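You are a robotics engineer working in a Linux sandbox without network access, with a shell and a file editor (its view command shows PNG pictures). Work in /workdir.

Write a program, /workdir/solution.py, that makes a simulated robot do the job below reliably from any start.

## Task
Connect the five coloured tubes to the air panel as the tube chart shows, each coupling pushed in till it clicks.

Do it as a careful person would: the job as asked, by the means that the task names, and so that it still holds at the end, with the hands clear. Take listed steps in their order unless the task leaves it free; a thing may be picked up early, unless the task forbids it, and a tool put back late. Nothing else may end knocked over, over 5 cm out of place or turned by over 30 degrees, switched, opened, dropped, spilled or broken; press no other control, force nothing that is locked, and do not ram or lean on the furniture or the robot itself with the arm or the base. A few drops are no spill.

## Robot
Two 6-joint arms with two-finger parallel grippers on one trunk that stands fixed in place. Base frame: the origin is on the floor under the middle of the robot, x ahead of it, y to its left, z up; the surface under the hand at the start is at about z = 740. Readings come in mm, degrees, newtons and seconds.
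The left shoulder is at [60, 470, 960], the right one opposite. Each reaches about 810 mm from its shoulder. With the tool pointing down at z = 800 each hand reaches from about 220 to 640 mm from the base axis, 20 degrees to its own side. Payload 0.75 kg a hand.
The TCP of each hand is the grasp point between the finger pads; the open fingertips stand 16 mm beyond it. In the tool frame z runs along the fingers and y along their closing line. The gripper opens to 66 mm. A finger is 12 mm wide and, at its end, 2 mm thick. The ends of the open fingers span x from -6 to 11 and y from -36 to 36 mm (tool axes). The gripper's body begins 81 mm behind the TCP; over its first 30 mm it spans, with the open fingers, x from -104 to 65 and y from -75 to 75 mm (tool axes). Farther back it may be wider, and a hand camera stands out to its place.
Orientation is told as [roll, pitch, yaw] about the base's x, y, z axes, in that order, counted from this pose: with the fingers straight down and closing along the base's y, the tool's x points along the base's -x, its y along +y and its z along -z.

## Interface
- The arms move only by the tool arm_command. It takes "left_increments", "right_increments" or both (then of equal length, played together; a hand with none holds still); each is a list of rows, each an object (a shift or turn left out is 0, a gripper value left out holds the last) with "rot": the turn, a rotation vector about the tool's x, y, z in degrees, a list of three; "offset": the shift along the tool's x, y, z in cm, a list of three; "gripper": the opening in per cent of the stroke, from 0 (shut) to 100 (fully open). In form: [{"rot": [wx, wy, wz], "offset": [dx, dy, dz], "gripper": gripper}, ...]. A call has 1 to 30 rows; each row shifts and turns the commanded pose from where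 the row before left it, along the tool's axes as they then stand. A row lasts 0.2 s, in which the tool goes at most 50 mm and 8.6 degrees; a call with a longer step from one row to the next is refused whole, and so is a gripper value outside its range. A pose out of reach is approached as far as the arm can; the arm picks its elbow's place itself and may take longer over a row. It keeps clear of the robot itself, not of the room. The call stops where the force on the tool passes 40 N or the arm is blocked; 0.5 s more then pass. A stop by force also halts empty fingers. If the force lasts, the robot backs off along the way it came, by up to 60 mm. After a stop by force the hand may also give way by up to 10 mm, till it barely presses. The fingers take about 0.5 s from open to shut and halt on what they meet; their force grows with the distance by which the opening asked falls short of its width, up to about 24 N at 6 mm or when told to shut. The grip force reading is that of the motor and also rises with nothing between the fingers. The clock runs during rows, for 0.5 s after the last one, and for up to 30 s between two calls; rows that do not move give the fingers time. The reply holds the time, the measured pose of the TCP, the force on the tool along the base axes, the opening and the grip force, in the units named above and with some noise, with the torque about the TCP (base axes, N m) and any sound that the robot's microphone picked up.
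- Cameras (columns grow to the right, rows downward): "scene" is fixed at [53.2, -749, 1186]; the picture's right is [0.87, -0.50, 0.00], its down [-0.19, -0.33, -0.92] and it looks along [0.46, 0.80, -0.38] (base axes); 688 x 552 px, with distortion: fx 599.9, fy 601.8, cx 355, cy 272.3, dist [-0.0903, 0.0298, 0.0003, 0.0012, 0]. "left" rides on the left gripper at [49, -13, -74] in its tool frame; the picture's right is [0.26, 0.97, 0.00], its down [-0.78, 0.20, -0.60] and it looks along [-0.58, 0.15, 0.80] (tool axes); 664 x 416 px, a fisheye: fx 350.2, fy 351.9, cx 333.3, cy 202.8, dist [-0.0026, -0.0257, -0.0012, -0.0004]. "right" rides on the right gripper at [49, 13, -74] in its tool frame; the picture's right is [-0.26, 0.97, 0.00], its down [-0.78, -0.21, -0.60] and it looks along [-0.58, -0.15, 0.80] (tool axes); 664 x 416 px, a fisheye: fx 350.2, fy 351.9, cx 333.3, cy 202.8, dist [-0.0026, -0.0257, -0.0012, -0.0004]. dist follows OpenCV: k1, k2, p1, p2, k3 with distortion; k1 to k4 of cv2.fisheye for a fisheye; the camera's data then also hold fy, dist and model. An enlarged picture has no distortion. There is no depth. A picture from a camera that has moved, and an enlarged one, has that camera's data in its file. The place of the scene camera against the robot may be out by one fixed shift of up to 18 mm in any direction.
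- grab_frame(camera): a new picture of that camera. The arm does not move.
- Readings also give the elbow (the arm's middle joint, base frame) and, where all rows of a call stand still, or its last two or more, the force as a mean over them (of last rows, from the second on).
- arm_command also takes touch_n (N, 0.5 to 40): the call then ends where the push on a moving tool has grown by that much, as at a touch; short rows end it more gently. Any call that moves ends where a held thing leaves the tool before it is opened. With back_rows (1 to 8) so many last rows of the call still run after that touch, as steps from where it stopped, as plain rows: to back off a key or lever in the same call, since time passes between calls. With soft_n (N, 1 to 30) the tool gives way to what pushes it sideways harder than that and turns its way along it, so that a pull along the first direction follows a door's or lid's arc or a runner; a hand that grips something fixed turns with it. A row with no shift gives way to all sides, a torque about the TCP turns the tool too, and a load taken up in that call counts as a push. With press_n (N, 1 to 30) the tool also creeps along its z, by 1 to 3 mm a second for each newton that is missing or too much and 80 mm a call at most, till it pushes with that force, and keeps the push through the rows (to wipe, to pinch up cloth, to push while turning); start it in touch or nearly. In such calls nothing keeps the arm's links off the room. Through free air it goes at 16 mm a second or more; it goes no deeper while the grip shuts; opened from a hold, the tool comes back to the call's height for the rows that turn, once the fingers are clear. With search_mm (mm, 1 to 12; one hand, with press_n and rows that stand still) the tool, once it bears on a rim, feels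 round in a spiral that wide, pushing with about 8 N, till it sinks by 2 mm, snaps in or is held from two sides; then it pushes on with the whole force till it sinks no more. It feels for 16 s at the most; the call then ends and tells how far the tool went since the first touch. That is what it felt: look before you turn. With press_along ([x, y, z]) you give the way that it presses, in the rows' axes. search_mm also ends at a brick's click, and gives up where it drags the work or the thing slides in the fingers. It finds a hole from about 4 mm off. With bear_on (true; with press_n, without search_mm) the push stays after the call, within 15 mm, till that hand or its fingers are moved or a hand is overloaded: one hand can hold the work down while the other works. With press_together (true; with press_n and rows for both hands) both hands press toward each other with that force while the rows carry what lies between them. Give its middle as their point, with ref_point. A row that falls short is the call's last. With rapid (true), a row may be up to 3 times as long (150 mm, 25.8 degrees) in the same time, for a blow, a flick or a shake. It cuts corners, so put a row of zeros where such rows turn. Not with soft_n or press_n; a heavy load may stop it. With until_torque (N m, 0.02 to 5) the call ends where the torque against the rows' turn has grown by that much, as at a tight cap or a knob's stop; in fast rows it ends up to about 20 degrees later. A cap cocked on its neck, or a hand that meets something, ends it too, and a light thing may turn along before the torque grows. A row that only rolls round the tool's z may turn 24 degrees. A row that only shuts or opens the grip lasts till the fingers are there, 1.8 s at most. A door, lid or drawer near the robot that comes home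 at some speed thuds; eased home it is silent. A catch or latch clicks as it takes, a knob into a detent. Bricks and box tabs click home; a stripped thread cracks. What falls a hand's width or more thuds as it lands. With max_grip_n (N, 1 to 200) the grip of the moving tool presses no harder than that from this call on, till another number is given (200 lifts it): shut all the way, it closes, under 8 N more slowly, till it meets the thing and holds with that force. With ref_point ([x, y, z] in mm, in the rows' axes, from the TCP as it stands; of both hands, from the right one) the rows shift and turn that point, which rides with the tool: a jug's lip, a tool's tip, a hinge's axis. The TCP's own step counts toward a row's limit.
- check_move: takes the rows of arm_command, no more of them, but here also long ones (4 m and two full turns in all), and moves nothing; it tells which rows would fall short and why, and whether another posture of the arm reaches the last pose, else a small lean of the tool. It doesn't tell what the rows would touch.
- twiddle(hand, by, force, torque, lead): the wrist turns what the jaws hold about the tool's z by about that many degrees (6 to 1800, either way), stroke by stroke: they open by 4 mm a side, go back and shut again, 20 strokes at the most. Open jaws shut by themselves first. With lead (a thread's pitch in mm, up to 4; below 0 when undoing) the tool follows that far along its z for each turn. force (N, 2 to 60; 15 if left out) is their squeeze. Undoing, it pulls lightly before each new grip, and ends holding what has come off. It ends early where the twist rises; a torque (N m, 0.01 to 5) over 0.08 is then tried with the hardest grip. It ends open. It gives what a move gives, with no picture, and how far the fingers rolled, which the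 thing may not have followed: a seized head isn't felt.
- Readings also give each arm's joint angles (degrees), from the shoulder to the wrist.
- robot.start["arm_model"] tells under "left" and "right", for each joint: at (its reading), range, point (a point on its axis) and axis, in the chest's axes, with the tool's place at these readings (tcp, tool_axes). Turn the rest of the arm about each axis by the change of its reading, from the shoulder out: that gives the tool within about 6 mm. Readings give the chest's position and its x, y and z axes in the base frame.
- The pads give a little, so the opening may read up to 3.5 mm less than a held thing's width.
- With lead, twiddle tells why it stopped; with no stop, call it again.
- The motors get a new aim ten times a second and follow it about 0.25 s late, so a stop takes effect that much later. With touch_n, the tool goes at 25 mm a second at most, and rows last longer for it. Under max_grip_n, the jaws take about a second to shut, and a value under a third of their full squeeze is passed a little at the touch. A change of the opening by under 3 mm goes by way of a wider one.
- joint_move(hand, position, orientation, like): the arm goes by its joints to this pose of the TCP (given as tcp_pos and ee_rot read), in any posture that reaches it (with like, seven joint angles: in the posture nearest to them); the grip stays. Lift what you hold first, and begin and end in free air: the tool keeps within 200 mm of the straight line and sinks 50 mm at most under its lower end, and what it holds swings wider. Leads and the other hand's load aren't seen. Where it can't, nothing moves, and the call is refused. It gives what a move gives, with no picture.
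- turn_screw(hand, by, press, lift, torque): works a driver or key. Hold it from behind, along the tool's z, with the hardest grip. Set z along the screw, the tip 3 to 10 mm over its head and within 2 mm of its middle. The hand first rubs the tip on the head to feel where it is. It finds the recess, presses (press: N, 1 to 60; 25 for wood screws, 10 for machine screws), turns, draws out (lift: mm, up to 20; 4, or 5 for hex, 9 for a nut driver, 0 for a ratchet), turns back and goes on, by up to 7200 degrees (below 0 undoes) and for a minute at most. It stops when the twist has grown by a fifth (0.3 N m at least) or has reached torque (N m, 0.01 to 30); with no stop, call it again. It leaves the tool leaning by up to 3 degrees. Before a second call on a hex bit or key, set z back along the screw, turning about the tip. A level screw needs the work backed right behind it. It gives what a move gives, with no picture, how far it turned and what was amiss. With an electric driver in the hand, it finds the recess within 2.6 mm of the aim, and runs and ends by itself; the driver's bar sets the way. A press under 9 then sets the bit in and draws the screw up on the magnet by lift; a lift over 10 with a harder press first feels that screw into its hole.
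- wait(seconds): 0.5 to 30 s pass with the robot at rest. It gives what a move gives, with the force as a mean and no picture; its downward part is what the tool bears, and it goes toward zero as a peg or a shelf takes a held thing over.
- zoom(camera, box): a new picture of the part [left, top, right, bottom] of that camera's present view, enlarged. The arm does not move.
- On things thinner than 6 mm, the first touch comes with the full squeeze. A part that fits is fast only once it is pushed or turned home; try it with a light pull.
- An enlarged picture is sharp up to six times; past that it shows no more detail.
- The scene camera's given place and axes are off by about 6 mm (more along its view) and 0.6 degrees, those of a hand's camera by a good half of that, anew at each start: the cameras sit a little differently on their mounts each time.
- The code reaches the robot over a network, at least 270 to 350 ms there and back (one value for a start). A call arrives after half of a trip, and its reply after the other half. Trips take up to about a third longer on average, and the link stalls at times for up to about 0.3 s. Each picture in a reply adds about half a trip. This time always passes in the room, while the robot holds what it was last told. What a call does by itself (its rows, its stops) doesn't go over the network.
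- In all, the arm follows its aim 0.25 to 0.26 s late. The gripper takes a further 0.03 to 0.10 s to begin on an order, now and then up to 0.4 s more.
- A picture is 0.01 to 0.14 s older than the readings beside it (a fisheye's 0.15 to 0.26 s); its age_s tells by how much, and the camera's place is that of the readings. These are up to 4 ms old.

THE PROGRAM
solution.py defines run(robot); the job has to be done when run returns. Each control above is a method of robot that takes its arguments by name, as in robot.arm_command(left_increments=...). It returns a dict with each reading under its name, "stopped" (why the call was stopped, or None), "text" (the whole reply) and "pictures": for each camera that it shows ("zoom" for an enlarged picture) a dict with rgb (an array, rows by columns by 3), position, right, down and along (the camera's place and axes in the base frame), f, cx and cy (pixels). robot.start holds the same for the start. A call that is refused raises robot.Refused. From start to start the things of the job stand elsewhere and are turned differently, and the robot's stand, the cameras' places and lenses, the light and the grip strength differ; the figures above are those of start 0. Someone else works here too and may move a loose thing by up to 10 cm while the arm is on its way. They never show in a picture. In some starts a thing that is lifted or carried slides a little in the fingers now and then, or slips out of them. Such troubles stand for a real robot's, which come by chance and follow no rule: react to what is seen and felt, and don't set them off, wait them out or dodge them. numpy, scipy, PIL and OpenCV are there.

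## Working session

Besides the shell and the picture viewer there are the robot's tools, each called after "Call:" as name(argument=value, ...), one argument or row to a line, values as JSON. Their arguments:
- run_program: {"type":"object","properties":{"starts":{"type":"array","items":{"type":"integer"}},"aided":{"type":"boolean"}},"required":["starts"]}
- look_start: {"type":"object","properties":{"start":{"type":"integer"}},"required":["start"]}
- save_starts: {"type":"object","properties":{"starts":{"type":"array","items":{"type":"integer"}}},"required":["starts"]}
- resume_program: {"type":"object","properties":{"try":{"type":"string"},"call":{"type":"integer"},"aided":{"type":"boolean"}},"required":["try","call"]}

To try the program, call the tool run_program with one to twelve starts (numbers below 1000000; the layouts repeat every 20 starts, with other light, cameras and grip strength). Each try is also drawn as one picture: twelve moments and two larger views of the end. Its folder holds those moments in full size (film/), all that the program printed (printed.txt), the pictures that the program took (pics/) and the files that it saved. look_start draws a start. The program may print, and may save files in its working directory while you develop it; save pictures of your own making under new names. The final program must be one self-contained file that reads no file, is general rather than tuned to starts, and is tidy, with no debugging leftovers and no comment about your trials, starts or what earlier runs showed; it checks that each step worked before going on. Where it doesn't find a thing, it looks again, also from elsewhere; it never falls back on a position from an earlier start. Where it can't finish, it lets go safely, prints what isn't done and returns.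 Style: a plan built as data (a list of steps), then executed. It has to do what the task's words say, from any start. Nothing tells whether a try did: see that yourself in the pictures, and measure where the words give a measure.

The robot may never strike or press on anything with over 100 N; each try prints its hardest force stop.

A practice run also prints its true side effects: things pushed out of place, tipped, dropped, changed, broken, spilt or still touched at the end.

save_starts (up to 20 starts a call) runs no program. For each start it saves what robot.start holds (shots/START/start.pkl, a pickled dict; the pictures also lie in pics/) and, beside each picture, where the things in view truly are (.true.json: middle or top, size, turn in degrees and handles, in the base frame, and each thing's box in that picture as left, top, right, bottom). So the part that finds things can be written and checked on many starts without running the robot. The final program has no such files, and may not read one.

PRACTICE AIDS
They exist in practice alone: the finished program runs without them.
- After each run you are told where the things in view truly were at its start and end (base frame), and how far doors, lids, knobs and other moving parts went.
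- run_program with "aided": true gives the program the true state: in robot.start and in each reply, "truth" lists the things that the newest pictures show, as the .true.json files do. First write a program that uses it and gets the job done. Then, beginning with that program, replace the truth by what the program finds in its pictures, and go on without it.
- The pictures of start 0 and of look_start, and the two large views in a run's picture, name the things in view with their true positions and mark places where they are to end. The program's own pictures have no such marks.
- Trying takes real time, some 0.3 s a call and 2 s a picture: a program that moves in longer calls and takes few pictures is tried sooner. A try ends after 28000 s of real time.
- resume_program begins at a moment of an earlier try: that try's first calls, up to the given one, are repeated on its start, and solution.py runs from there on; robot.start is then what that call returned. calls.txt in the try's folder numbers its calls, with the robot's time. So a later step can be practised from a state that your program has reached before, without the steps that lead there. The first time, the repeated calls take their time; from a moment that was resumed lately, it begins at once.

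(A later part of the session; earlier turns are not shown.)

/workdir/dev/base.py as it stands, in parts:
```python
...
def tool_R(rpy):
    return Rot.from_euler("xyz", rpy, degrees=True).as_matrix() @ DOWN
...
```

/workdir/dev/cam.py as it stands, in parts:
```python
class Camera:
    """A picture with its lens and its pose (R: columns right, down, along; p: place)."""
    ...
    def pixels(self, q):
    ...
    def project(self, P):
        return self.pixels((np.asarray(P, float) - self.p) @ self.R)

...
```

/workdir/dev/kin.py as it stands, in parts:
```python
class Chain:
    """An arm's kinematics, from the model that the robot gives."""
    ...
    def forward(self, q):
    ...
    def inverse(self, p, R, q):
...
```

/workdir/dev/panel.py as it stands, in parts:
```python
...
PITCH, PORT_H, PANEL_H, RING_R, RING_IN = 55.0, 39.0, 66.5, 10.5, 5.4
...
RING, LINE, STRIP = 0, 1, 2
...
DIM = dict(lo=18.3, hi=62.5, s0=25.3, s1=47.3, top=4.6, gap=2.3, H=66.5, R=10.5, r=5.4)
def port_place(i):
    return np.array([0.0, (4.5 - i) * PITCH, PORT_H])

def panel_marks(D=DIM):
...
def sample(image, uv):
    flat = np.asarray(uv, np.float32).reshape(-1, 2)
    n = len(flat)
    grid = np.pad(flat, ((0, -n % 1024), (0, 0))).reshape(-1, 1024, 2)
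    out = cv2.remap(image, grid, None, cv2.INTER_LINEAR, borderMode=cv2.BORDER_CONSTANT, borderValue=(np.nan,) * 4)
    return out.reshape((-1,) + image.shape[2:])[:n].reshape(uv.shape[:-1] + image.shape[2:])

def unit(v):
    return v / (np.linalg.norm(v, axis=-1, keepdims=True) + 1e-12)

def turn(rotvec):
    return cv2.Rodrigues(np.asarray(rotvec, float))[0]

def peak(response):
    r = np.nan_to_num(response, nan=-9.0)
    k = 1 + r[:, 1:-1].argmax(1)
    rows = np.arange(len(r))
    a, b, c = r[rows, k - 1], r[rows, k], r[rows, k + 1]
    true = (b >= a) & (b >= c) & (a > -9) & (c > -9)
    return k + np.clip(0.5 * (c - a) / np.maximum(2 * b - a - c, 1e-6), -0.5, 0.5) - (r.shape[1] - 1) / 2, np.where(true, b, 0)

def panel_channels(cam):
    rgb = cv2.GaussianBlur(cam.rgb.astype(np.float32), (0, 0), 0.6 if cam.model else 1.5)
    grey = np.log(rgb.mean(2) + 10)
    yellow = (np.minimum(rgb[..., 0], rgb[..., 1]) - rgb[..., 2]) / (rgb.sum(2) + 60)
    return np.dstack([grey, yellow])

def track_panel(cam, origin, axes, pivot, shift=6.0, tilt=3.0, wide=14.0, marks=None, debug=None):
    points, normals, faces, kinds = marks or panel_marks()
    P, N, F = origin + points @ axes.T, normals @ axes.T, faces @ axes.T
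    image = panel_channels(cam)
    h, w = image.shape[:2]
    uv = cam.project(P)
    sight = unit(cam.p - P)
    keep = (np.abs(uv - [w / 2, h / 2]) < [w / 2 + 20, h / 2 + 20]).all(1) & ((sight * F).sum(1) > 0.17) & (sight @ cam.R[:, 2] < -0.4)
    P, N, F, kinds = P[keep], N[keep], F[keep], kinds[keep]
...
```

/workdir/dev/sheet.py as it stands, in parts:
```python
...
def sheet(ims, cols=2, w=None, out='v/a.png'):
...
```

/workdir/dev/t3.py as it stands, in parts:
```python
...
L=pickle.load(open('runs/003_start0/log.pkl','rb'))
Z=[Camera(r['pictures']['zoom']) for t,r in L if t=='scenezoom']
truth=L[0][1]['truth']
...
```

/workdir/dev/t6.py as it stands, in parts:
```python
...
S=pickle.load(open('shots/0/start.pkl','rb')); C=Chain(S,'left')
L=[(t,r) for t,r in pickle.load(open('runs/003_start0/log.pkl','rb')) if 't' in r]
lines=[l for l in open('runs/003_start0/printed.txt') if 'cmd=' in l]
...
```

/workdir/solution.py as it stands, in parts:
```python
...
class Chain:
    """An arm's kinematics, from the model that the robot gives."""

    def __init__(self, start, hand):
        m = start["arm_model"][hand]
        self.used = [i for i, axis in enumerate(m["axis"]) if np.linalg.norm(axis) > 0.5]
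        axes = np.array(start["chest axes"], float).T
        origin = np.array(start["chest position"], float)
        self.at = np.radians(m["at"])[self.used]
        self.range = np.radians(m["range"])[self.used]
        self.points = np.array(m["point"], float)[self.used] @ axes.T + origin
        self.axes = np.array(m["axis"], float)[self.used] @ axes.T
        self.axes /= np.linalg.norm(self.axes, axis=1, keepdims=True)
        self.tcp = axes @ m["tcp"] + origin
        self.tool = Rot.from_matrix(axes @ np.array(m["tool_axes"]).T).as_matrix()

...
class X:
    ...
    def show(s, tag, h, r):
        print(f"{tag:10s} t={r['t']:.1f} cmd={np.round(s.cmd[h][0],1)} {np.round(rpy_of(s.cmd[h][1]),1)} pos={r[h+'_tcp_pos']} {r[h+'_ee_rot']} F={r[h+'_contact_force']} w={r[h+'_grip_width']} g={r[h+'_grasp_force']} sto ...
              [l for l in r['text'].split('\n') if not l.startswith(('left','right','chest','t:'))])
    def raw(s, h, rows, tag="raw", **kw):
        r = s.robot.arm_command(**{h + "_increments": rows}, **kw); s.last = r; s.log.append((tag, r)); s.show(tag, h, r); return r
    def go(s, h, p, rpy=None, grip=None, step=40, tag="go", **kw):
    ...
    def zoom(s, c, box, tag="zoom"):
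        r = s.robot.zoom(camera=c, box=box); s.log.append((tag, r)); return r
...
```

```bash
cd /workdir; cat > dev/t7.py <<'EOF'
for f in ('base','cam','kin','panel'): exec(open(f'dev/{f}.py').read())
import sys,time; sys.path.insert(0,'dev'); from sheet import sheet
np.set_printoptions(precision=1,suppress=True,linewidth=200)
coarse=pickle.load(open('dev/coarse.pkl','rb'))
MK=panel_marks(); res={}; ims=[]
for s in (0,2,15):
    L=pickle.load(open(f'runs/007_start{s}/log.pkl','rb')); o=np.r_[coarse[s][0][1],740.]; out=[]
    if s==0: o=np.array([551.8,-45.6,740])
    for (t0,r0),(t,r) in zip(L,L[1:]):
        if t!='pic': continue
        h=list(r['pictures'])[0]; cam=Camera(r['pictures'][h]); tcp=np.array(r0[h+'_tcp_pos']); d={}
        Rr,pr=cam.R.copy(),cam.p.copy(); t1=time.time()
        f=track_panel(cam,o,np.eye(3),tcp,shift=12,wide=22,marks=MK,debug=d)
        if f is None: print(s,h,'fail'); continue
        if s==0 or f['good']<150: print(s,h,f['x'][:3],np.degrees(f['x'][3:]),f['good'],f['rings'],f['total'],round(f['rms'],2),round(time.time()-t1,2))
        out.append(dict(h=h,read=r0,Rr=Rr,pr=pr,R=cam.R,p=cam.p,f=f,d=d,pic=r['pictures'][h]))
        im=cam.rgb[...,::-1].copy()
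        for uv,g in zip(d['target'],d['good']): cv2.circle(im,tuple(uv.round().astype(int)),1,(0,255,0) if g else (0,0,255),-1)
        ims.append(im)
    res[s]=(o,out)
pickle.dump(res,open('dev/track.pkl','wb'))
sheet(ims[::16],3,600)
EOF
python3 dev/t7.py
```

```text
0 left [ 9.6 16.9 -5.6] [-0.1 -4.3  2.2] 311 178 881 0.36 0.12
0 left [ 5.5  6.8 -6.8] [-1.9  3.2 -1.6] 348 135 945 0.26 0.1
0 left [ 9.7 10.3 -3.9] [-1.   1.4  0.4] 336 149 812 0.22 0.09
0 left [ 4.  13.1 -7.7] [-0.8  3.7 -0.4] 301 143 684 0.24 0.07
0 left [ 6.6  8.2 -6.8] [-1.4  2.4 -1.9] 504 205 1082 0.27 0.11
0 left [ 9.4 11.8 -5.2] [-1.   1.2  0.1] 466 162 748 0.19 0.08
0 left [13.8 10.1 -1.7] [-1.1 -0.   0.7] 697 319 1082 0.27 0.11
0 left [ 4.6  8.5 -7.6] [-1.8  3.7 -1.7] 344 133 796 0.26 0.08
0 left [ 7.9  6.1 -4.9] [-2.3  1.3 -0.5] 334 125 1032 0.27 0.1
0 left [8.9 5.8 2. ] [-0.7 -1.8 -0.1] 164 86 1082 0.38 0.1
0 left [ 8.6  5.4 -3.7] [-1.7  1.5 -0.3] 310 116 1082 0.28 0.1
0 left [ 8.7  7.9 -4.7] [-1.6  1.2 -0.1] 347 159 992 0.27 0.1
0 left [ 8.2  9.7 -4.6] [-1.4  1.7 -0.1] 498 238 942 0.29 0.09
0 left [12.5  8.1 -1.4] [-1.2  1.6  0.1] 257 141 778 0.22 0.08
0 left [13.7  6.3 -1.1] [-1.6 -0.2  1. ] 339 139 958 0.21 0.09
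0 left [ 9.5 11.6 -5.4] [-0.3  2.2 -0. ] 466 228 961 0.29 0.09
0 right [ 5.  10.9  1.7] [ 0.7  0.9 -2.5] 314 100 926 0.2 0.09
0 right [ 5.3 12.3  2.9] [ 1.5  0.1 -2.4] 300 118 1042 0.25 0.1
0 right [5.6 3.5 1.1] [ 1.5 -1.3  1. ] 106 36 608 0.22 0.07
0 right [6.2 9.7 0.8] [ 0.7 -0.2 -2.9] 357 133 734 0.18 0.08
0 right [-3.9  9.3 -5.8] [ 1.2 -2.7  1.1] 89 43 716 0.27 0.07
0 right [ 5.9 10.9  2.4] [ 1.1  0.  -2.8] 442 175 1082 0.32 0.1
0 right [ 5.4 11.9  3.1] [ 1.9  0.2 -2. ] 303 132 634 0.2 0.07
0 right [ 6.  10.6  1.1] [ 1.2 -0.8 -2.9] 309 82 1081 0.2 0.12
0 right [7.1 9.1 0.9] [ 1.1 -0.9 -2.5] 305 132 665 0.25 0.07
0 right [4.4 4.1 0.6] [ 1.2 -0.1  0.4] 142 43 1048 0.3 0.1
0 right [ 3.6 12.7  4.1] [ 1.7  0.4 -2.4] 512 244 878 0.22 0.08
0 right [ 3.7 12.1  3.8] [ 2.4  0.4 -1.8] 371 194 669 0.17 0.07
0 right [ 4.5 12.8  3. ] [ 1.1  0.3 -2.9] 350 136 860 0.18 0.08
0 right [1.7 1.3 5. ] [1.1 0.6 0.1] 126 41 908 0.26 0.08
0 right [-0.3  8.4  6.8] [2.8 1.1 2.1] 117 45 824 0.19 0.08
0 right [ 1.1 10.9  3.6] [-0.2 -2.  -0.9] 118 46 1039 0.23 0.1
2 right [1.3 1.2 3.1] [ 1.8 -0.6  0.5] 129 44 619 0.22 0.07
2 right [-3.   1.7 -7.3] [ 0.1 -3.9 -0.7] 107 63 716 0.25 0.07
2 right [1.4 1.2 4.5] [ 0.1 -1.8 -0.5] 120 48 1048 0.29 0.1
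2 right [ 2.2  1.5 -5.3] [ 0.3 -2.8 -0.5] 117 41 941 0.3 0.09
2 right [1.4 3.2 3.4] [ 1.4 -0.6  0.9] 125 44 1070 0.25 0.1
```

View /workdir/v/a.png

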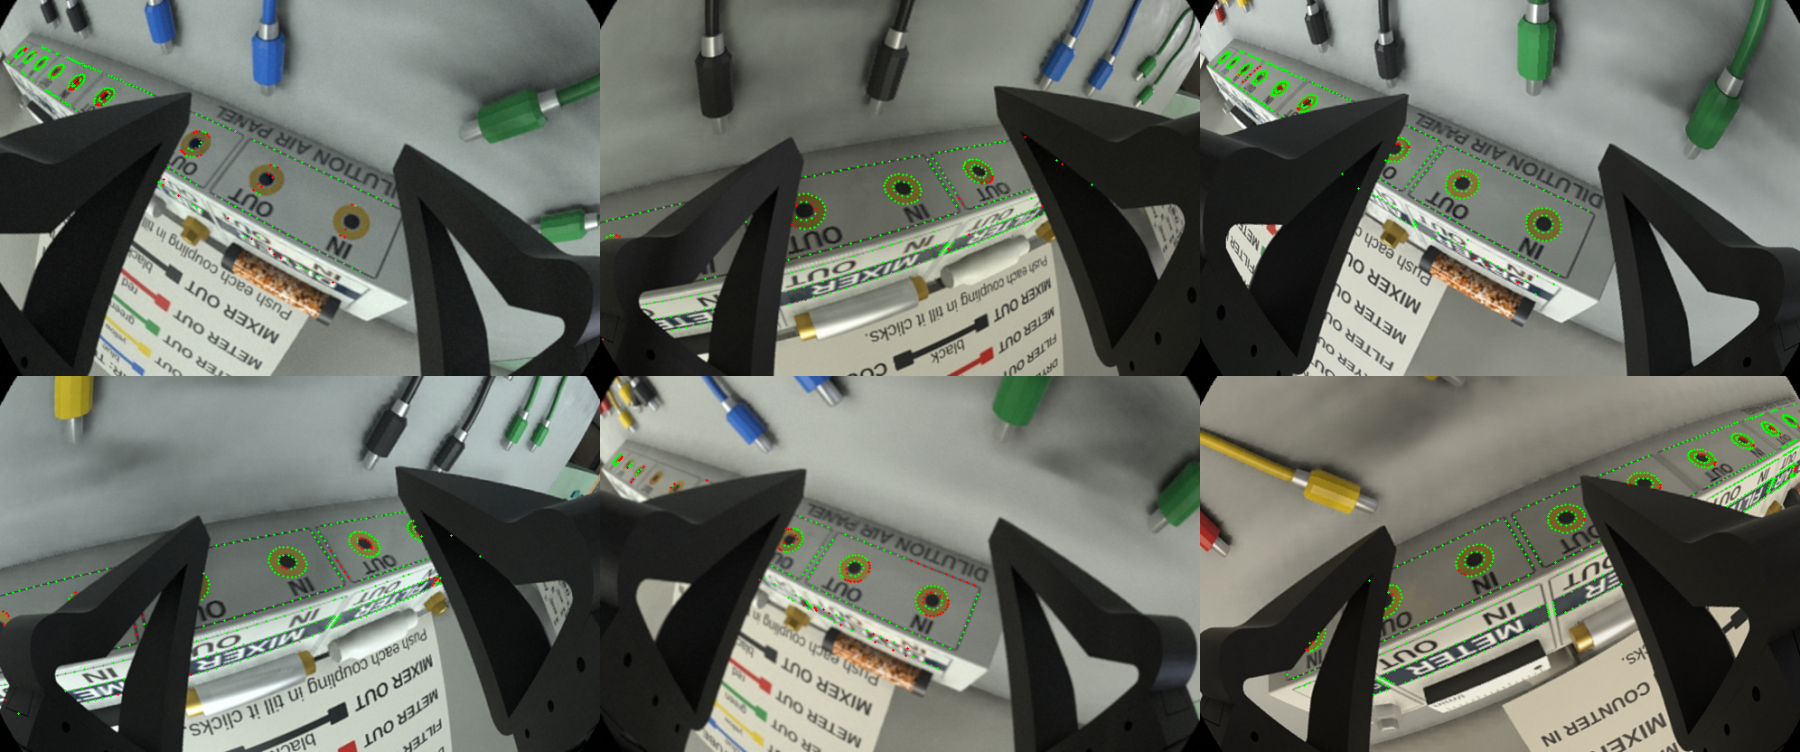

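```bash
cd /workdir; python3 - <<'EOF'
s=open('dev/panel.py').read()
i=s.index('def track_panel')
s=s[:i]+'''def ring_centres(cam, image, origin, axes, reach):
    """Rings near their expected places: port numbers and pixels."""
    k = np.arange(-15, 16)
    radius = np.hypot(*np.meshgrid(k, k))
    template = ((radius > RING_IN) & (radius < RING_R)).astype(np.float32)
    g = np.arange(-reach - 15, reach + 16)
    B, H = np.meshgrid(g, g)
    found = []
    for i in range(10):
        centre = origin + axes @ port_place(i)
        sight = unit(cam.p - centre)
        if -sight @ axes[:, 0] < 0.35 or sight @ cam.R[:, 2] > -0.5:
            continue
        P = centre + B[..., None] * axes[:, 1] + H[..., None] * axes[:, 2]
        patch = np.nan_to_num(sample(image, cam.project(P)))
        match = cv2.matchTemplate(patch[..., 1], template, cv2.TM_CCOEFF_NORMED)
        match *= cv2.matchTemplate(patch[..., 1], template, cv2.TM_CCOEFF) > 5
        v, u = np.unravel_index(match.argmax(), match.shape)
        if match[v, u] > 0.6:
            found.append((centre, cam.project(P[v + 15, u + 15])))
    return found

def track_panel(cam, origin, axes, pivot, shift=6.0, tilt=3.0, wide=14, marks=None, debug=None):
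    image = panel_channels(cam)
    R0, p0 = cam.R.copy(), cam.p.copy()
    prior = 1 / np.r_[[shift] * 3, [np.radians(tilt)] * 3]

    def place(x):
        T = turn(x[3:])
        cam.R, cam.p = T @ R0, pivot + T @ (p0 - pivot) + x[:3]

    def solve(x, P, target, n, noise, weight=1.0):
        def misses(x):
            place(x)
            return ((cam.project(P) - target) * n).sum(1) / noise
        for soft in (1e3, 8, 4, 2, 2):
            r = misses(x)
            J = np.array([(misses(x + d) - r) / d.max() for d in np.diag([0.05] * 3 + [3e-4] * 3)]).T
            w = weight / (1 + (r / soft) ** 2)
            H = J.T @ (J * w[:, None]) + np.diag(prior ** 2)
            x = x - np.linalg.solve(H, J.T @ (w * r) + prior ** 2 * x)
        return x, H, misses(x)

    x = np.zeros(6)
    for reach in (wide, 12) if wide else ():
        rings = ring_centres(cam, image, origin, axes, reach)
        if rings:
            P, target = (np.repeat(column, 2, axis=0) for column in zip(*rings))
            x = solve(x, P, target, np.tile(np.eye(2), (len(rings), 1)), 0.7 * cam.f[0] / np.linalg.norm(P - cam.p, axis=1))[0]
    points, normals, faces, kinds = marks or panel_marks()
    P, N, F = origin + points @ axes.T, normals @ axes.T, faces @ axes.T
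    h, w = image.shape[:2]
    sight = unit(cam.p - P)
    keep = (np.abs(cam.project(P) - [w / 2, h / 2]) < [w / 2, h / 2]).all(1) & ((sight * F).sum(1) > 0.3) & (sight @ cam.R[:, 2] < -0.55)
    P, N, F, kinds = P[keep], N[keep], F[keep], kinds[keep]
    if len(P) < 20:
        place(np.zeros(6))
        return None
    offsets = np.arange(-20, 21)
    kind = kinds[:, None]
    for reach in (3.0, 2.5, 2.0, 1.5, 1.0, 1.0):
        uv = cam.project(P)
        along = cam.project(P + 0.6 * np.cross(N, F)) - uv
        n = unit(along)[:, ::-1] * [1, -1]
        scale = ((cam.project(P + 0.5 * N) - uv) * n).sum(1) * 2
        n, scale = n * np.sign(scale)[:, None], np.abs(scale)
        size = cam.f[0] / np.linalg.norm(P - cam.p, axis=1)
        step = np.maximum(0.3 * scale, 0.5)
        at = uv[:, None] + (n * step[:, None])[:, None] * offsets[:, None]
        profile = sum(sample(image, at + side * along[:, None]) for side in (-1, 0, 1)) / 3
        grey, yellow = profile[..., 0], profile[..., 1]
        bright = np.exp(grey)
        ring = (yellow[:, 2:-6] - yellow[:, 6:-2] + 0.5 * (yellow[:, 3:-5] - yellow[:, 5:-3])) / 0.08
        line = (np.minimum(grey[:, :-8], grey[:, 8:]) - grey[:, 4:-4]) / 0.12
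        strip = (bright[:, 6:-2] - bright[:, 2:-6] + 0.5 * (bright[:, 5:-3] - bright[:, 3:-5])) / (0.4 * np.nan_to_num(bright).max(1, keepdims=True) + 1)
        response = np.where(kind == RING, ring, np.where(kind == LINE, line, strip))
        limit = np.maximum(reach * size * np.where(kinds == LINE, 0.7, 1), 1.5)
        response[np.abs(offsets[4:-4]) * step[:, None] > (limit + step)[:, None]] = np.nan
        where, value = peak(response)
        use = value > 0.5
        if use.sum() < 15:
            place(np.zeros(6))
            return None
        target = (uv + n * (where * step)[:, None])[use]
        noise = np.maximum(0.2 * reach * size[use], 0.45 * reach)
        weight = np.clip(np.linalg.norm(along[use], axis=1) / 1.5, 0, 1)
        x, H, r = solve(x, P[use], target, n[use], noise, weight)
    good = np.abs(r) < 2
    if debug is not None:
        debug.update(target=target, good=good, use=use, keep=keep, r=r * noise / size[use], n=n[use], kinds=kinds[use], noise=noise, weight=weight)
    return dict(x=x, info=H, good=int(good.sum()), rings=int((good & (kinds[use] == RING)).sum()), total=int(use.sum()), rms=float(np.sqrt(np.mean(r[good] ** 2))))
'''
open('dev/panel.py','w').write(s)
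EOF
sed -i 's/wide=22/wide=26/; s/if s==0 or f\[.good.\]<150/if f["good"]<0.8*f["total"] or f["good"]<100/' dev/t7.py; python3 dev/t7.py
cat > dev/t8.py <<'EOF'
for f in ('base','cam','kin','panel'): exec(open(f'dev/{f}.py').read())
from scipy.optimize import least_squares
np.set_printoptions(precision=2,suppress=True,linewidth=200)
res=pickle.load(open('dev/track.pkl','rb')); keys=list(DIM)
for s,(o,out) in res.items():
  for hand in ('left','right'):
    V=[v for v in out if v['h']==hand and v['f']['good']>0.8*v['f']['total']]
    cams=[Camera(v['pic']) for v in V]; f0,c0,k0=cams[0].f.copy(),cams[0].c.copy(),cams[0].dist.copy()
    base=panel_marks()[0]; dP=[(panel_marks({**DIM,k:DIM[k]+0.01})[0]-base)/0.01 for k in keys]
    def resid(x):
        pts=base+sum(a*d for a,d in zip(x,dP)); r=[]; n0=len(keys)
        for i,(v,c) in enumerate(zip(V,cams)):
            y=x[n0+5+6*i:n0+11+6*i]; c.R=turn(y[3:]/100)@v['R']; c.p=v['p']+y[:3]; c.f=f0+x[n0:n0+2]; c.c=c0+x[n0+2:n0+4]; c.dist=k0+[x[n0+4]/100,0,0,0]
            d=v['d']; P=(o+pts)[d['keep']][d['use']]
            r.append((((c.project(P)-d['target'])*d['n']).sum(1)/d['noise']*np.sqrt(d['weight']))[d['good']])
        return np.concatenate(r+[x[:n0]/3])
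    x0=np.zeros(len(keys)+5+6*len(V)); sol=least_squares(resid,x0,loss='soft_l1',max_nfev=8)
    print(s,hand,len(V),'rms',resid(x0).std().round(2),sol.fun.std().round(2),{k:round(float(DIM[k]+a),1) for k,a in zip(keys,sol.x)},'lens',sol.x[len(keys):len(keys)+5])
EOF
python3 dev/t8.py
```

```text
0 left [ 9.3 24.4 -1.6] [-6.4 -1.5 -4.7] 205 75 279 0.87 0.05
0 left 15 rms 0.56 0.43 {'lo': 18.4, 'hi': 62.6, 's0': 24.9, 's1': 47.3, 'top': 3.9, 'gap': 2.3, 'H': 67.3, 'R': 10.2, 'r': 5.5} lens [ 0.19 -0.46  0.44  0.08  0.01]
0 right 16 rms 0.57 0.38 {'lo': 18.4, 'hi': 62.6, 's0': 25.0, 's1': 47.0, 'top': 4.2, 'gap': 2.3, 'H': 67.1, 'R': 10.2, 'r': 5.6} lens [ 1.84  1.99  0.04  0.03 -0.34]
2 left 16 rms 0.53 0.39 {'lo': 18.4, 'hi': 62.6, 's0': 24.7, 's1': 47.1, 'top': 3.7, 'gap': 2.3, 'H': 67.3, 'R': 10.2, 'r': 5.5} lens [ 0.89  0.23  0.58  0.22 -0.12]
2 right 16 rms 0.51 0.41 {'lo': 18.5, 'hi': 62.6, 's0': 25.0, 's1': 47.2, 'top': 4.0, 'gap': 2.3, 'H': 67.2, 'R': 10.4, 'r': 5.4} lens [ 1.16  1.04 -0.03  0.06 -0.17]
15 left 16 rms 0.59 0.43 {'lo': 18.4, 'hi': 62.5, 's0': 25.0, 's1': 47.2, 'top': 3.9, 'gap': 2.3, 'H': 67.3, 'R': 10.1, 'r': 5.4} lens [ 1.1  -0.   -0.07 -0.19 -0.13]
15 right 16 rms 0.52 0.36 {'lo': 18.4, 'hi': 62.5, 's0': 25.0, 's1': 47.3, 'top': 4.1, 'gap': 2.3, 'H': 67.1, 'R': 10.2, 'r': 5.6} lens [-0.59  0.01 -0.26  0.12  0.11]
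```

```bash
cd /workdir; sed -i "s/^DIM = .*/DIM = dict(lo=18.4, hi=62.6, s0=25.0, s1=47.2, top=4.0, gap=2.3, H=67.2, R=10.3, r=5.5)/" dev/panel.py; python3 dev/t7.py
cat > dev/t9.py <<'EOF'
for f in ('base','cam','kin','panel'): exec(open(f'dev/{f}.py').read())
from scipy.optimize import least_squares
np.set_printoptions(precision=2,suppress=True,linewidth=200)
res=pickle.load(open('dev/track.pkl','rb'))
for s,(o,out) in res.items():
  S=pickle.load(open(f'shots/{s}/start.pkl','rb'))
  for hand in ('left','right'):
    C=Chain(S,hand); V=[v for v in out if v['h']==hand and v['f']['good']>0.8*v['f']['total']]
    for v in V:
        r=v['read']; v['tp'],v['tR']=np.array(r[hand+'_tcp_pos']),tool_R(r[hand+'_ee_rot']); v['q']=C.inverse(v['tp'],v['tR'],np.radians(r[hand+'_joint angles'])[C.used])
        v['J']=C.forward(v['q'])[2]
        v['e']=np.r_[v['f']['x'][:3],np.degrees(v['f']['x'][3:])]
    E=np.array([v['e'] for v in V]); print(s,hand,'mean',E.mean(0),'std',E.std(0))
    def model(x,v,sag):
        J=v['J']; R=v['tR']; dq=np.radians(x[:6])
        if sag:
            com=J[:3]+np.cross(J[3:].T,-90*R[:,2]).T
            dq=dq-np.radians(x[16:22]*com[2]/100)*[0,.2,.3,1,1,0]
        e=J@dq; e[:3]+=R@x[6:9]+x[12:15]+np.cross([0,0,np.radians(x[15])],v['tp']-o); e[3:]+=R@np.radians(x[9:12])+[0,0,np.radians(x[15])]
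        return np.r_[e[:3],np.degrees(e[3:])]
    for sag in (0,1):
        pr=np.r_[[2.5]*6,[3]*3,[.4]*3,15,15,1,1,[2]*6]
        sol=least_squares(lambda x:np.r_[np.concatenate([(v['e']-model(x,v,sag))/[.5,.5,.5,.2,.2,.2] for v in V]),x/pr],np.zeros(22))
        Rr=np.array([v['e']-model(sol.x,v,sag) for v in V]); print('   res',Rr.std(0),'dq',sol.x[:6],'mount',sol.x[6:12],'panel',sol.x[12:16],sol.x[16:] if sag else '')
    if s==0:
        for v,r in zip(V,Rr): print('      ',np.degrees(np.linalg.solve(v['J'],np.r_[r[:3],np.radians(r[3:])])),r, np.degrees(v['q']).round())
EOF
python3 dev/t9.py
```

```text
0 left [ 9.7 22.9 -0.7] [-5.4 -0.9 -4.8] 171 79 286 1.13 0.05
0 left mean [ 6.79  6.17 -5.03 -1.29  0.85 -0.11] std [4.26 9.48 2.71 0.78 1.76 1.3 ]
   res [4.91 7.83 1.92 0.84 1.14 1.05] dq [-1.59 -0.87 -0.43  3.08  1.22 -4.03] mount [-3.57  3.   13.92  0.8  -0.2   0.1 ] panel [-6.58 -0.31 -1.54  0.53] 
   res [4.92 6.98 1.63 0.77 0.85 1.5 ] dq [-1.18 -4.7  -0.77  2.02  0.96 -3.14] mount [-4.03  3.08 18.75  1.21 -0.81  0.08] panel [ 1.49 -6.04 -1.24  0.36] [-0.    1.62  3.71  6.23  0.59  0.  ]
       [  7.19  -0.67   0.71 -20.13  -8.89  27.2 ] [-14.41 -25.3    1.72   2.5   -2.69   4.53] [ 34.  26. 113.  54.  11. -26.]
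       [-0.09 -0.55  1.39 -0.01 -1.26 -0.52] [ 0.37  0.86 -1.61 -0.23 -0.15 -0.69] [ 57.  54.  46. -13.  78.  61.]
       [-0.21 -0.2   0.69  0.81 -0.57 -0.98] [-2.    2.06 -1.83 -0.1   0.4  -0.31] [ 45.  33.  98. -31.  23.  64.]
       [-0.2   0.19  0.01  0.75 -0.54 -2.32] [-0.42 -0.59 -2.83  0.49  0.88 -1.66] [ 58.  33.  90. -37.  54. 101.]
       [-0.14 -2.19  3.87  0.1  -2.68 -0.38] [-1.1   2.18  2.6  -0.72 -0.37 -0.91] [ 58.  54.  42. -15.  67.  72.]
       [-0.53 -0.19  0.19  2.4  -0.58 -2.9 ] [ 0.17  1.12 -0.08 -0.39  0.55 -0.7 ] [ 43.  30.  97. -30.  26.  78.]
       [-0.26 -0.66  1.67  0.37 -1.45 -0.76] [ 0.71  1.22 -2.41 -0.39  0.26 -0.8 ] [ 58.  56.  41. -15.  84.  81.]
       [-0.48  0.54 -0.73  0.13  0.14 -0.33] [ 4.64  0.76 -0.87 -0.05  0.    0.24] [43. 26. 96. -5. 47. 31.]
       [-0.7  -0.3   0.36  1.04 -0.77 -0.47] [ 4.4   2.78  2.16 -1.02 -0.1   0.84] [41. 40. 77.  7. 41. 30.]
       [-0.26 -0.07 -0.07  0.19 -0.23 -0.34] [ 2.18  0.25  1.28 -0.32 -0.16  0.  ] [50. 31. 87. -8. 44. 39.]
       [-0.43  0.19 -0.34  0.37 -0.05 -0.69] [ 3.23  1.08  0.1  -0.13 -0.02 -0.01] [ 44.  26.  98. -13.  37.  45.]
       [-0.91 -0.01 -0.34  2.89  0.05 -3.45] [ 2.23  1.13  0.67 -0.54  0.95 -0.56] [ 49.  23. 103. -16.  34.  79.]
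       [-0.4  -0.64  0.91  1.44 -0.47 -1.2 ] [-0.62  3.34  1.26 -0.43  0.49  0.13] [ 52.  39.  89. -17.  25.  45.]
       [-0.95 -0.15  0.22 -0.44 -0.54  1.46] [ 6.92  7.2   0.56 -0.16 -0.07  2.15] [37. 32. 97. 23. 30. -1.]
       [-0.05 -0.88  1.47  1.99 -1.2  -2.49] [-6.29  1.89 -1.03  0.08  1.07 -1.45] [ 61.  38.  88. -44.  30. 100.]
0 right mean [ 4.36 10.86  2.05  1.38 -0.41 -2.44] std [1.57 1.71 1.23 0.69 0.58 0.47]
   res [0.27 0.16 0.27 0.09 0.12 0.06] dq [ 0.47 -0.26 -0.03 -1.04 -1.04  3.74] mount [-4.23  1.23  2.13 -0.09  0.19  0.1 ] panel [-1.14  4.65 -1.11 -0.14] 
   res [0.22 0.14 0.26 0.09 0.12 0.06] dq [ 0.45  0.15 -0.36 -1.03 -1.03  3.69] mount [-4.46  1.31  2.02 -0.15  0.12  0.09] panel [-1.34  4.79 -0.44 -0.15] [-0.   -0.3   0.35  0.36 -0.03  0.  ]
       [-0.04 -0.04  0.2   0.5  -0.25 -0.48] [-0.04 -0.11 -0.14  0.19 -0.09 -0.03] [ 34.  35.  92.  32.  30. -19.]
       [-0.03  0.   -0.02  0.14  0.02 -0.1 ] [ 0.07 -0.01  0.05  0.05  0.04 -0.04] [ 34.  20. 112.  -1.  25.  12.]
       [ 0.14 -0.03  0.02 -0.46  0.05  0.53] [-0.23  0.07  0.16 -0.21 -0.07 -0.1 ] [ 22.  19. 107.  -3.  38.  29.]
       [-0.    0.06 -0.07  0.08  0.1  -0.08] [-0.14  0.12 -0.21 -0.01  0.1   0.03] [37. 37. 88.  3. 44. 45.]
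       [-0.02 -0.06 -0.1   0.72 -0.03 -0.69] [ 0.25  0.25  0.61  0.03  0.05 -0.03] [ 48.  28. 114. -87.  14. 133.]
       [-0.12 -0.12  0.13  0.29 -0.1  -0.36] [ 0.12 -0.38  0.46  0.18  0.05  0.09] [48. 28. 89.  4. 46. 37.]
       [-0.07  0.07 -0.29  0.96  0.46 -0.97] [ 0.13  0.05  0.03 -0.06  0.34  0.01] [ 33.  26. 111. -18.  19.  48.]
       [ 0.   -0.01  0.06 -0.08 -0.13  0.04] [ 0.24 -0.03 -0.13  0.01 -0.1  -0.01] [44. 46. 60. -2. 61. 39.]
       [-0.04  0.03 -0.03 -0.02 -0.02 -0.13] [ 0.4  -0.13 -0.05 -0.02 -0.03  0.1 ] [ 38.  21. 107.  -9.  43.  56.]
       [ 0.04 -0.08  0.22  0.13 -0.3  -0.11] [-0.36  0.   -0.23 -0.   -0.15 -0.06] [ 15.  21. 110.  31.  31. -17.]
       [ 0.03 -0.06  0.16 -0.04 -0.22  0.12] [-0.22  0.03 -0.07  0.09 -0.06 -0.06] [43. 37. 80.  3. 30. 15.]
       [ 0.01  0.02 -0.04  0.32  0.1  -0.32] [-0.35  0.01 -0.24 -0.05  0.14  0.02] [ 41.  34.  99. -35.  24.  84.]
       [ 0.    0.01  0.04  0.01 -0.13  0.1 ] [ 0.12  0.1  -0.17  0.08 -0.02 -0.11] [42. 45. 71.  5. 40. 14.]
       [-0.08  0.06  0.05  0.27 -0.15 -0.43] [ 0.24 -0.15 -0.41  0.06 -0.07  0.12] [ 30.  13. 120.  15.  28.  41.]
       [-0.    0.03 -0.14  0.33  0.18 -0.34] [-0.08  0.18  0.07 -0.05  0.14  0.02] [ 45.  38.  89. -29.  30.  76.]
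       [ 0.02 -0.04  0.05 -0.04 -0.01  0.03] [-0.16 -0.01  0.16 -0.02 -0.03  0.01] [ 51.  45.  62. -14.  55.  78.]
2 left mean [ 6.17  7.05 -2.55 -0.55  1.25  0.53] std [1.77 2.11 1.09 0.6  0.38 0.82]
   res [0.99 1.46 0.34 0.43 0.31 0.78] dq [-0.53  0.05  0.05  2.04  0.43 -0.88] mount [-2.55 -1.34 -0.24  0.12 -0.12  0.02] panel [ 4.04  5.02 -1.94 -0.27] 
   res [1.08 1.45 0.28 0.43 0.29 0.75] dq [-0.55  0.87 -0.18  1.99  0.54 -0.89] mount [-2.95 -1.97 -0.85  0.23 -0.22  0.02] panel [ 3.53  5.62 -1.02 -0.27] [-0.   -0.51  0.02  0.45 -0.19  0.  ]
2 right mean [ 1.93  3.61  4.15  1.99  0.22 -1.24] std [1.34 1.17 1.03 0.21 0.41 0.3 ]
   res [0.23 0.19 0.31 0.08 0.06 0.06] dq [-0.37 -0.09 -0.59  1.79 -0.61 -0.15] mount [-1.31  0.57 -0.33 -0.17  0.26 -0.  ] panel [-3.14 -0.47 -1.25 -0.14] 
   res [0.2  0.15 0.26 0.07 0.07 0.06] dq [-0.41  0.6  -1.1   1.8  -0.59 -0.22] mount [-1.56  0.62 -0.72 -0.24  0.2  -0.01] panel [-3.68 -0.4  -0.37 -0.17] [ 0.   -0.47  0.43  0.07 -0.08  0.  ]
15 left mean [-5.31  0.1   1.3  -0.57 -1.25 -2.4 ] std [1.71 3.32 1.14 0.85 0.72 0.55]
   res [0.4  0.18 0.34 0.07 0.19 0.08] dq [ 0.23  0.42 -0.18 -0.51 -2.08 -1.65] mount [-0.62  0.43 -2.02  0.08 -0.03  0.04] panel [-7.47  5.88  0.82  0.03] 
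   res [0.37 0.18 0.3  0.08 0.2  0.08] dq [ 0.24  0.04 -0.09 -0.51 -2.12 -1.64] mount [-0.36  0.45 -1.66  0.04 -0.03  0.04] panel [-6.82  5.49  0.4   0.02] [0.   0.16 0.16 0.12 0.03 0.  ]
15 right mean [ 1.77  8.91  0.86  0.6   0.18 -0.15] std [1.5  0.42 0.83 0.05 0.19 0.08]
   res [0.2  0.23 0.27 0.06 0.09 0.06] dq [ 0.07 -0.41  0.42  0.11  0.09  0.34] mount [-0.53  5.69  1.74 -0.55 -0.01  0.01] panel [ 3.02  4.19  0.02 -0.02] 
   res [0.19 0.24 0.24 0.06 0.09 0.06] dq [ 0.08 -0.52  0.3   0.13  0.05  0.33] mount [-0.62  5.62  1.78 -0.54 -0.03  0.01] panel [ 3.3   4.51 -0.12 -0.02] [0.   0.01 0.29 0.07 0.04 0.  ]
```

```bash
cd /workdir; cat > dev/t10.py <<'EOF'
for f in ('base','cam','kin','panel'): exec(open(f'dev/{f}.py').read())
import sys; sys.path.insert(0,'dev'); from sheet import sheet
L=pickle.load(open('runs/003_start0/log.pkl','rb'))
z=[Camera(r['pictures']['zoom']) for t,r in L if t=='scenezoom'][5]
ims=[]
for c in ([440,-295,748.],[397,-362,748.]):
    a=np.radians(-33); d=np.array([np.cos(a),np.sin(a),0]); c=np.array(c)
    v=unit(np.cross(d,c-z.p)); print('view angle to axis',np.degrees(np.arccos(unit(c-z.p)@d)))
    S,T=np.meshgrid(np.arange(-45,30,1/20),np.arange(-14,14,1/20))
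    im=cv2.remap(z.rgb,(z.project(c+S[...,None]*d+T[...,None]*v)+[-20,21]).astype(np.float32),None,cv2.INTER_CUBIC)[...,::-1].copy()
    for s in range(-44,30,2): x=(s+45)*20; cv2.line(im,(x,0),(x,20),(0,0,0)); cv2.putText(im,str(s),(x-12,35),0,.45,(0,0,0))
    for s in range(-12,14,2): y=(s+14)*20; cv2.line(im,(0,y),(20,y),(0,0,0)); cv2.putText(im,str(s),(22,y+4),0,.45,(0,0,0))
    ims.append(im)
sheet(ims[1:],1)
EOF
python3 dev/t10.py
```

```text
view angle to axis 84.01694018991229
view angle to axis 83.43219845020508
```

View /workdir/v/a.png

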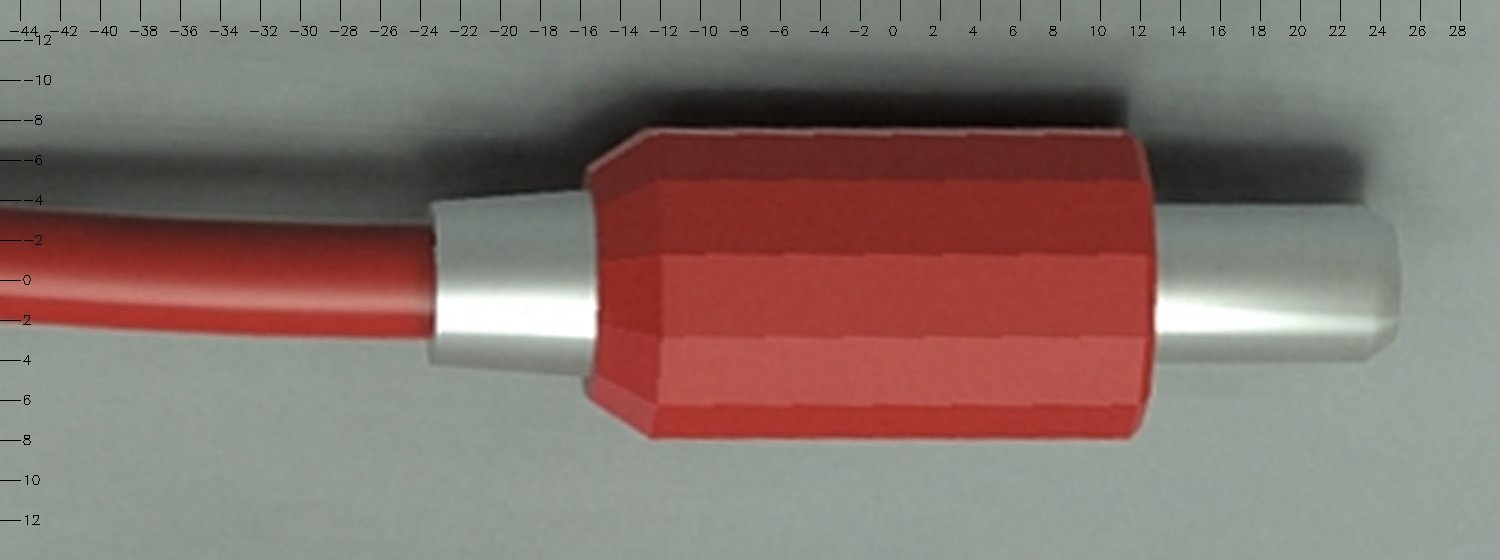

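```bash
mkdir -p /workdir/src; cd /workdir; cat > src/00_head.py <<'EOF'
"""Connect the five coloured tubes to the air panel as its tube chart shows.

The panel is found in the pictures and then serves as a calibration target for both arms and
their cameras. Each coupling is found on the table, gripped by its body, measured in the
fingers, lined up with its port and pushed in till it clicks. Lengths are in mm.
"""
import math
from collections import namedtuple

import cv2
import numpy as np
from scipy.spatial.transform import Rotation

# The panel's modules with their ports, from left to right, and the tube chart.
MODULES = [("DRYER", "IN", "OUT"), ("AIR", "OUT"), ("FILTER", "IN", "OUT"),
           ("MIXER", "IN", "OUT"), ("METER", "IN", "OUT"), ("COUNTER", "IN")]
CHART = {"blue": ("AIR OUT", "DRYER IN"),
         "yellow": ("DRYER OUT", "FILTER IN"),
         "green": ("FILTER OUT", "METER IN"),
         "red": ("METER OUT", "MIXER IN"),
         "black": ("MIXER OUT", "COUNTER IN")}
PORTS = [f"{name} {way}" for name, *ways in MODULES for way in ways]

# The panel's own frame: origin on the table under the middle of its front, x into it, y left.
TABLE_Z = 740.0
PORT_PITCH, PORT_HEIGHT, RING_OUTER, RING_INNER = 55.0, 39.0, 10.4, 5.45
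PANEL_HEIGHT, PANEL_DEPTH, PANEL_HALF = 67.2, 100.0, 296.0
BORDERS = PORT_PITCH * (len(PORTS) / 2 - np.cumsum([0] + [len(m) - 1 for m in MODULES]))
FRAME_GAP, FRAME_HEIGHTS, FRAME_ON_TOP, NAME_STRIP = 2.3, (18.4, 62.6), 4.0, (25.0, 47.2)

# A coupling along its axis, from its middle toward its nose: (from, radius, to, radius, coloured).
TIP, SHOULDER, BODY_RADIUS = 24.5, 11.5, 7.9
PROFILE = [(-60.0, 3.0, -24.5, 3.0, True), (-24.5, 4.1, -16.5, 4.75, False),
           (-16.5, 5.85, -13.3, BODY_RADIUS, True), (-13.3, BODY_RADIUS, 11.0, BODY_RADIUS, True),
           (11.0, BODY_RADIUS, SHOULDER, 7.4, True), (SHOULDER, 4.0, TIP, 4.0, False)]
HUES = {"red": 2.0, "yellow": 50.0, "green": 133.0, "blue": 219.0}

SIDES = {"left": 1, "right": -1}
STROKE, FINGER_END = 66.0, 16.0
X, Y, Z = np.eye(3)
DOWN = np.diag([-1.0, 1.0, -1.0])


class Setback(Exception):
    """A step did not work out; it may be tried anew."""


# ---------------------------------------------------------------- geometry

def unit(v):
    return v / (np.linalg.norm(v, axis=-1, keepdims=True) + 1e-12)


def turn(vector):
    return cv2.Rodrigues(np.asarray(vector, float))[0]


def turn_of(matrix):
    return Rotation.from_matrix(matrix).as_rotvec()


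def level(angle):
    return np.array([math.cos(angle), math.sin(angle), 0.0])


def heading(axis):
    return math.atan2(axis[1], axis[0])


class Pose(namedtuple("Pose", "p R")):
    """A place and three axes (the columns of R)."""

    def __matmul__(self, other):
        return Pose(self.at(other.p), self.R @ other.R)

    def at(self, local):
        return self.p + np.asarray(local, float) @ self.R.T

    def local(self, points):
        return (np.asarray(points, float) - self.p) @ self.R

    def inverse(self):
        return Pose(-self.p @ self.R, self.R.T)

    def shifted(self, by):
        return Pose(self.p + by, self.R)

    def moved(self, twist, pivot):
        R = turn(twist[3:])
        return Pose(pivot + R @ (self.p - pivot) + twist[:3], R @ self.R)

    def toward(self, other, share):
        return Pose(self.p + share * (other.p - self.p), turn(share * turn_of(other.R @ self.R.T)) @ self.R)


def along(place, axis):
    """The pose whose x runs along the axis and whose y is level."""
    left = unit(np.cross(Z, axis))
    return Pose(np.asarray(place, float), np.array([axis, left, np.cross(axis, left)]).T)


def tool_axes(lean, roll=0.0):
    """The hand over a level x axis: leaning back, then rolled about that axis (degrees)."""
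    return turn(X * math.radians(roll)) @ turn(-Y * math.radians(lean)) @ DOWN


def port_place(port):
    return np.array([0.0, ((len(PORTS) - 1) / 2 - port) * PORT_PITCH, PORT_HEIGHT])


def fit(misses, x, sigma, weight=1.0, softs=(8, 4, 2, 2)):
    """Robust least squares with a prior of that spread about zero; gives x, its information, the misses."""
    prior = np.diag(1 / np.asarray(sigma, float) ** 2)
    for soft in softs:
        r = misses(x)
        J = np.array([(misses(x + d) - r) / d.max() for d in np.diag(sigma) / 100]).T
        w = weight / (1 + (r / soft) ** 2)
        information = J.T @ (J * w[:, None]) + prior
        x = x - np.linalg.solve(information, J.T @ (w * r) + prior @ x)
    return x, information, misses(x)

EOF
cat > src/10_picture.py <<'EOF'

# ---------------------------------------------------------------- pictures

class Picture:
    """A picture with its lens and its camera's pose (axes: right, down, along)."""

    def __init__(self, data):
        axes = np.array([data["right"], data["down"], data["along"]], float).T
        self.pose = Pose(np.array(data["position"], float), Rotation.from_matrix(axes).as_matrix())
        self.f = np.array([data["f"], data.get("fy", data["f"])], float)
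        self.c = np.array([data["cx"], data["cy"]], float)
        self.model = data.get("model")
        self.dist = np.array(data.get("dist", np.zeros(5)), float)
        self.rgb = cv2.GaussianBlur(np.asarray(data["rgb"], np.float32), (0, 0), 0.6 if self.model else 1.4)
        self.size = np.array(self.rgb.shape[1::-1])
        self.hidden = np.zeros(self.rgb.shape[:2], bool)

    def project(self, points, pose=None):
        x, y, z = np.moveaxis((pose or self.pose).local(points), -1, 0)
        k = self.dist
        if self.model == "fisheye":
            r = np.hypot(x, y) + 1e-9
            t = np.minimum(np.arctan2(r, z), 1.45)
            t2 = t * t
            s = t * (1 + t2 * (k[0] + t2 * (k[1] + t2 * (k[2] + t2 * k[3])))) / r
            u, v = x * s, y * s
        else:
            x, y = x / np.maximum(z, 1e-3), y / np.maximum(z, 1e-3)
            r2 = np.minimum(x * x + y * y, 1.5)
            s = 1 + r2 * (k[0] + r2 * (k[1] + r2 * k[4]))
            u = x * s + 2 * k[2] * x * y + k[3] * (r2 + 2 * x * x)
            v = y * s + k[2] * (r2 + 2 * y * y) + 2 * k[3] * x * y
        return np.stack([u, v], -1) * self.f + self.c

    def shows(self, points, margin=0):
        uv = self.project(points)
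        ahead = unit(self.pose.local(points))[..., 2] > 0.55
        return ahead & (uv > margin).all(-1) & (uv < self.size - 1 - margin).all(-1)

    def scale(self, points):
        """Pixels per mm at these points."""
        return self.f[0] / np.linalg.norm(points - self.pose.p, axis=-1)

    def grey(self):
        return np.log(self.rgb.mean(2) + 10)

    def yellowness(self):
        r, g, b = np.moveaxis(self.rgb, 2, 0)
        return (np.minimum(r, g) - b) / (r + g + b + 60)

    def white(self):
        """The colour of the table and the panel in this picture."""
        pixels = self.rgb[::4, ::4].reshape(-1, 3)
        top, low = pixels.max(1), pixels.min(1)
        plain = pixels[(top - low < 0.3 * top) & (low > 0.45 * np.percentile(low, 90))]
        return np.median(plain if len(plain) else pixels, axis=0) + 1

    def colour(self, name):
        """How much each pixel looks like that tube, from 0 to 1; NaN where the view is blocked."""
        rgb = self.rgb / self.white()
        hue, saturation, value = np.moveaxis(cv2.cvtColor(rgb, cv2.COLOR_RGB2HSV), 2, 0)
        chroma = saturation * value / (value + 0.15)
        if name == "black":
            like = ramp(value, 0.55, 0.25) * ramp(chroma, 0.35, 0.2)
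        else:
            like = ramp(chroma, 0.15, 0.45) * ramp(np.abs((hue - HUES[name] + 180) % 360 - 180), 34, 20)
        return np.where(self.hidden, np.nan, like).astype(np.float32)


def ramp(value, zero, one):
    return np.clip((value - zero) / (one - zero), 0, 1)


def sample(image, pixels):
    """The image's values at these pixels; NaN outside it."""
    flat = np.asarray(pixels, np.float32).reshape(-1, 2)
    grid = np.pad(flat, ((0, -len(flat) % 1024), (0, 0))).reshape(-1, 1024, 2)
    out = cv2.remap(image, grid, None, cv2.INTER_LINEAR, borderMode=cv2.BORDER_CONSTANT, borderValue=(np.nan,) * 4)
    return out.reshape(-1, *image.shape[2:])[:len(flat)].reshape(pixels.shape[:-1] + image.shape[2:])


def peak(response):
    """Each row's highest peak: its place, counted from the row's middle, and its height."""
    r = np.nan_to_num(response, nan=-9.0)
    rows, k = np.arange(len(r)), 1 + r[:, 1:-1].argmax(1)
    a, b, c = r[rows, k - 1], r[rows, k], r[rows, k + 1]
    real = (b >= a) & (b >= c) & (a > -9) & (c > -9)
    fraction = np.clip(0.5 * (c - a) / np.maximum(2 * b - a - c, 1e-6), -0.5, 0.5)
    return k + fraction - (r.shape[1] - 1) / 2, np.where(real, b, 0)


def cross_sections(picture, image, points, tangents, normals, count=20):
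    """Profiles of the image across model edges, with the pixels, directions and steps they run on."""
    uv = picture.project(points)
    run = picture.project(points + 0.5 * tangents) - uv
    across = unit(run)[:, ::-1] * [1, -1]
    scale = 2 * ((picture.project(points + 0.5 * normals) - uv) * across).sum(1)
    across *= np.sign(scale)[:, None]
    step = np.maximum(0.25 * np.abs(scale), 0.5)
    at = uv[:, None] + (across * step[:, None])[:, None] * np.arange(-count, count + 1)[:, None]
    profiles = sum(sample(image, at + side * run[:, None]) for side in (-1, 0, 1)) / 3
    return profiles, uv, across, step, np.clip(np.linalg.norm(run, axis=1) / 1.25, 0, 1)


def fall(profiles):
    """How much the profiles drop at each place; four places are lost at each end."""
    return (profiles[:, 2:-6] - profiles[:, 6:-2] + 0.5 * (profiles[:, 3:-5] - profiles[:, 5:-3])) / 1.5


def nearest_edges(response, step, limit):
    offsets = np.abs(np.arange(response.shape[1]) - response.shape[1] // 2)
    return peak(np.where(offsets * step[:, None] > (np.maximum(limit, 1.5) + step)[:, None], np.nan, response))

EOF
cat > src/20_panel.py <<'EOF'

# ---------------------------------------------------------------- the panel

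RING, LINE, STRIP = range(3)
Fix = namedtuple("Fix", "pose pivot information marks rings borders")


def panel_marks():
    """Points on the panel's printed edges: place, normal in the face, the face's normal, kind."""
    marks = []
    for port in range(len(PORTS)):
        for radius, sign, count in ((RING_OUTER, 1, 28), (RING_INNER, -1, 12)):
            for angle in np.linspace(0, 2 * np.pi, count, endpoint=False):
                out = Y * math.cos(angle) + Z * math.sin(angle)
                marks.append((port_place(port) + radius * out, sign * out, -X, RING))
    for left, right in zip(BORDERS[:-1] - FRAME_GAP, BORDERS[1:] + FRAME_GAP):
        for y in np.arange(left - 4, right + 3, -5.0):
            marks += [([0, y, z], Z, -X, LINE) for z in FRAME_HEIGHTS]
            marks += [([x, y, PANEL_HEIGHT], out, Z, STRIP) for x, out in zip(NAME_STRIP, (-X, X))]
            marks.append(([FRAME_ON_TOP, y, PANEL_HEIGHT], X, Z, LINE))
        for y, out in ((left, Y), (right, -Y)):
            marks += [([0, y, z], out, -X, LINE) for z in np.arange(22, 60, 4.0)]
            marks += [([x, y + 0.4 * out[1], PANEL_HEIGHT], out, Z, STRIP) for x in np.arange(28, 46, 3.0)]
    return [np.array(column) for column in zip(*marks)]


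MARKS = panel_marks()


def spot_panel(picture):
    """The best place for the panel in an overview, by its name strips and rings: (score, pose)."""
    cell = 2.5

    def band(image, start, end, axis):
        width = max(1, round((end - start) / cell))
        mean = cv2.blur(image, (width, 1) if axis else (1, width), borderType=cv2.BORDER_REPLICATE)
        return np.roll(mean, -round((start + end) / 2 / cell), axis)

    def beside(image, y):
        return np.roll(image, -round(y / cell), 1)

    grey, yellow = picture.grey(), picture.yellowness()
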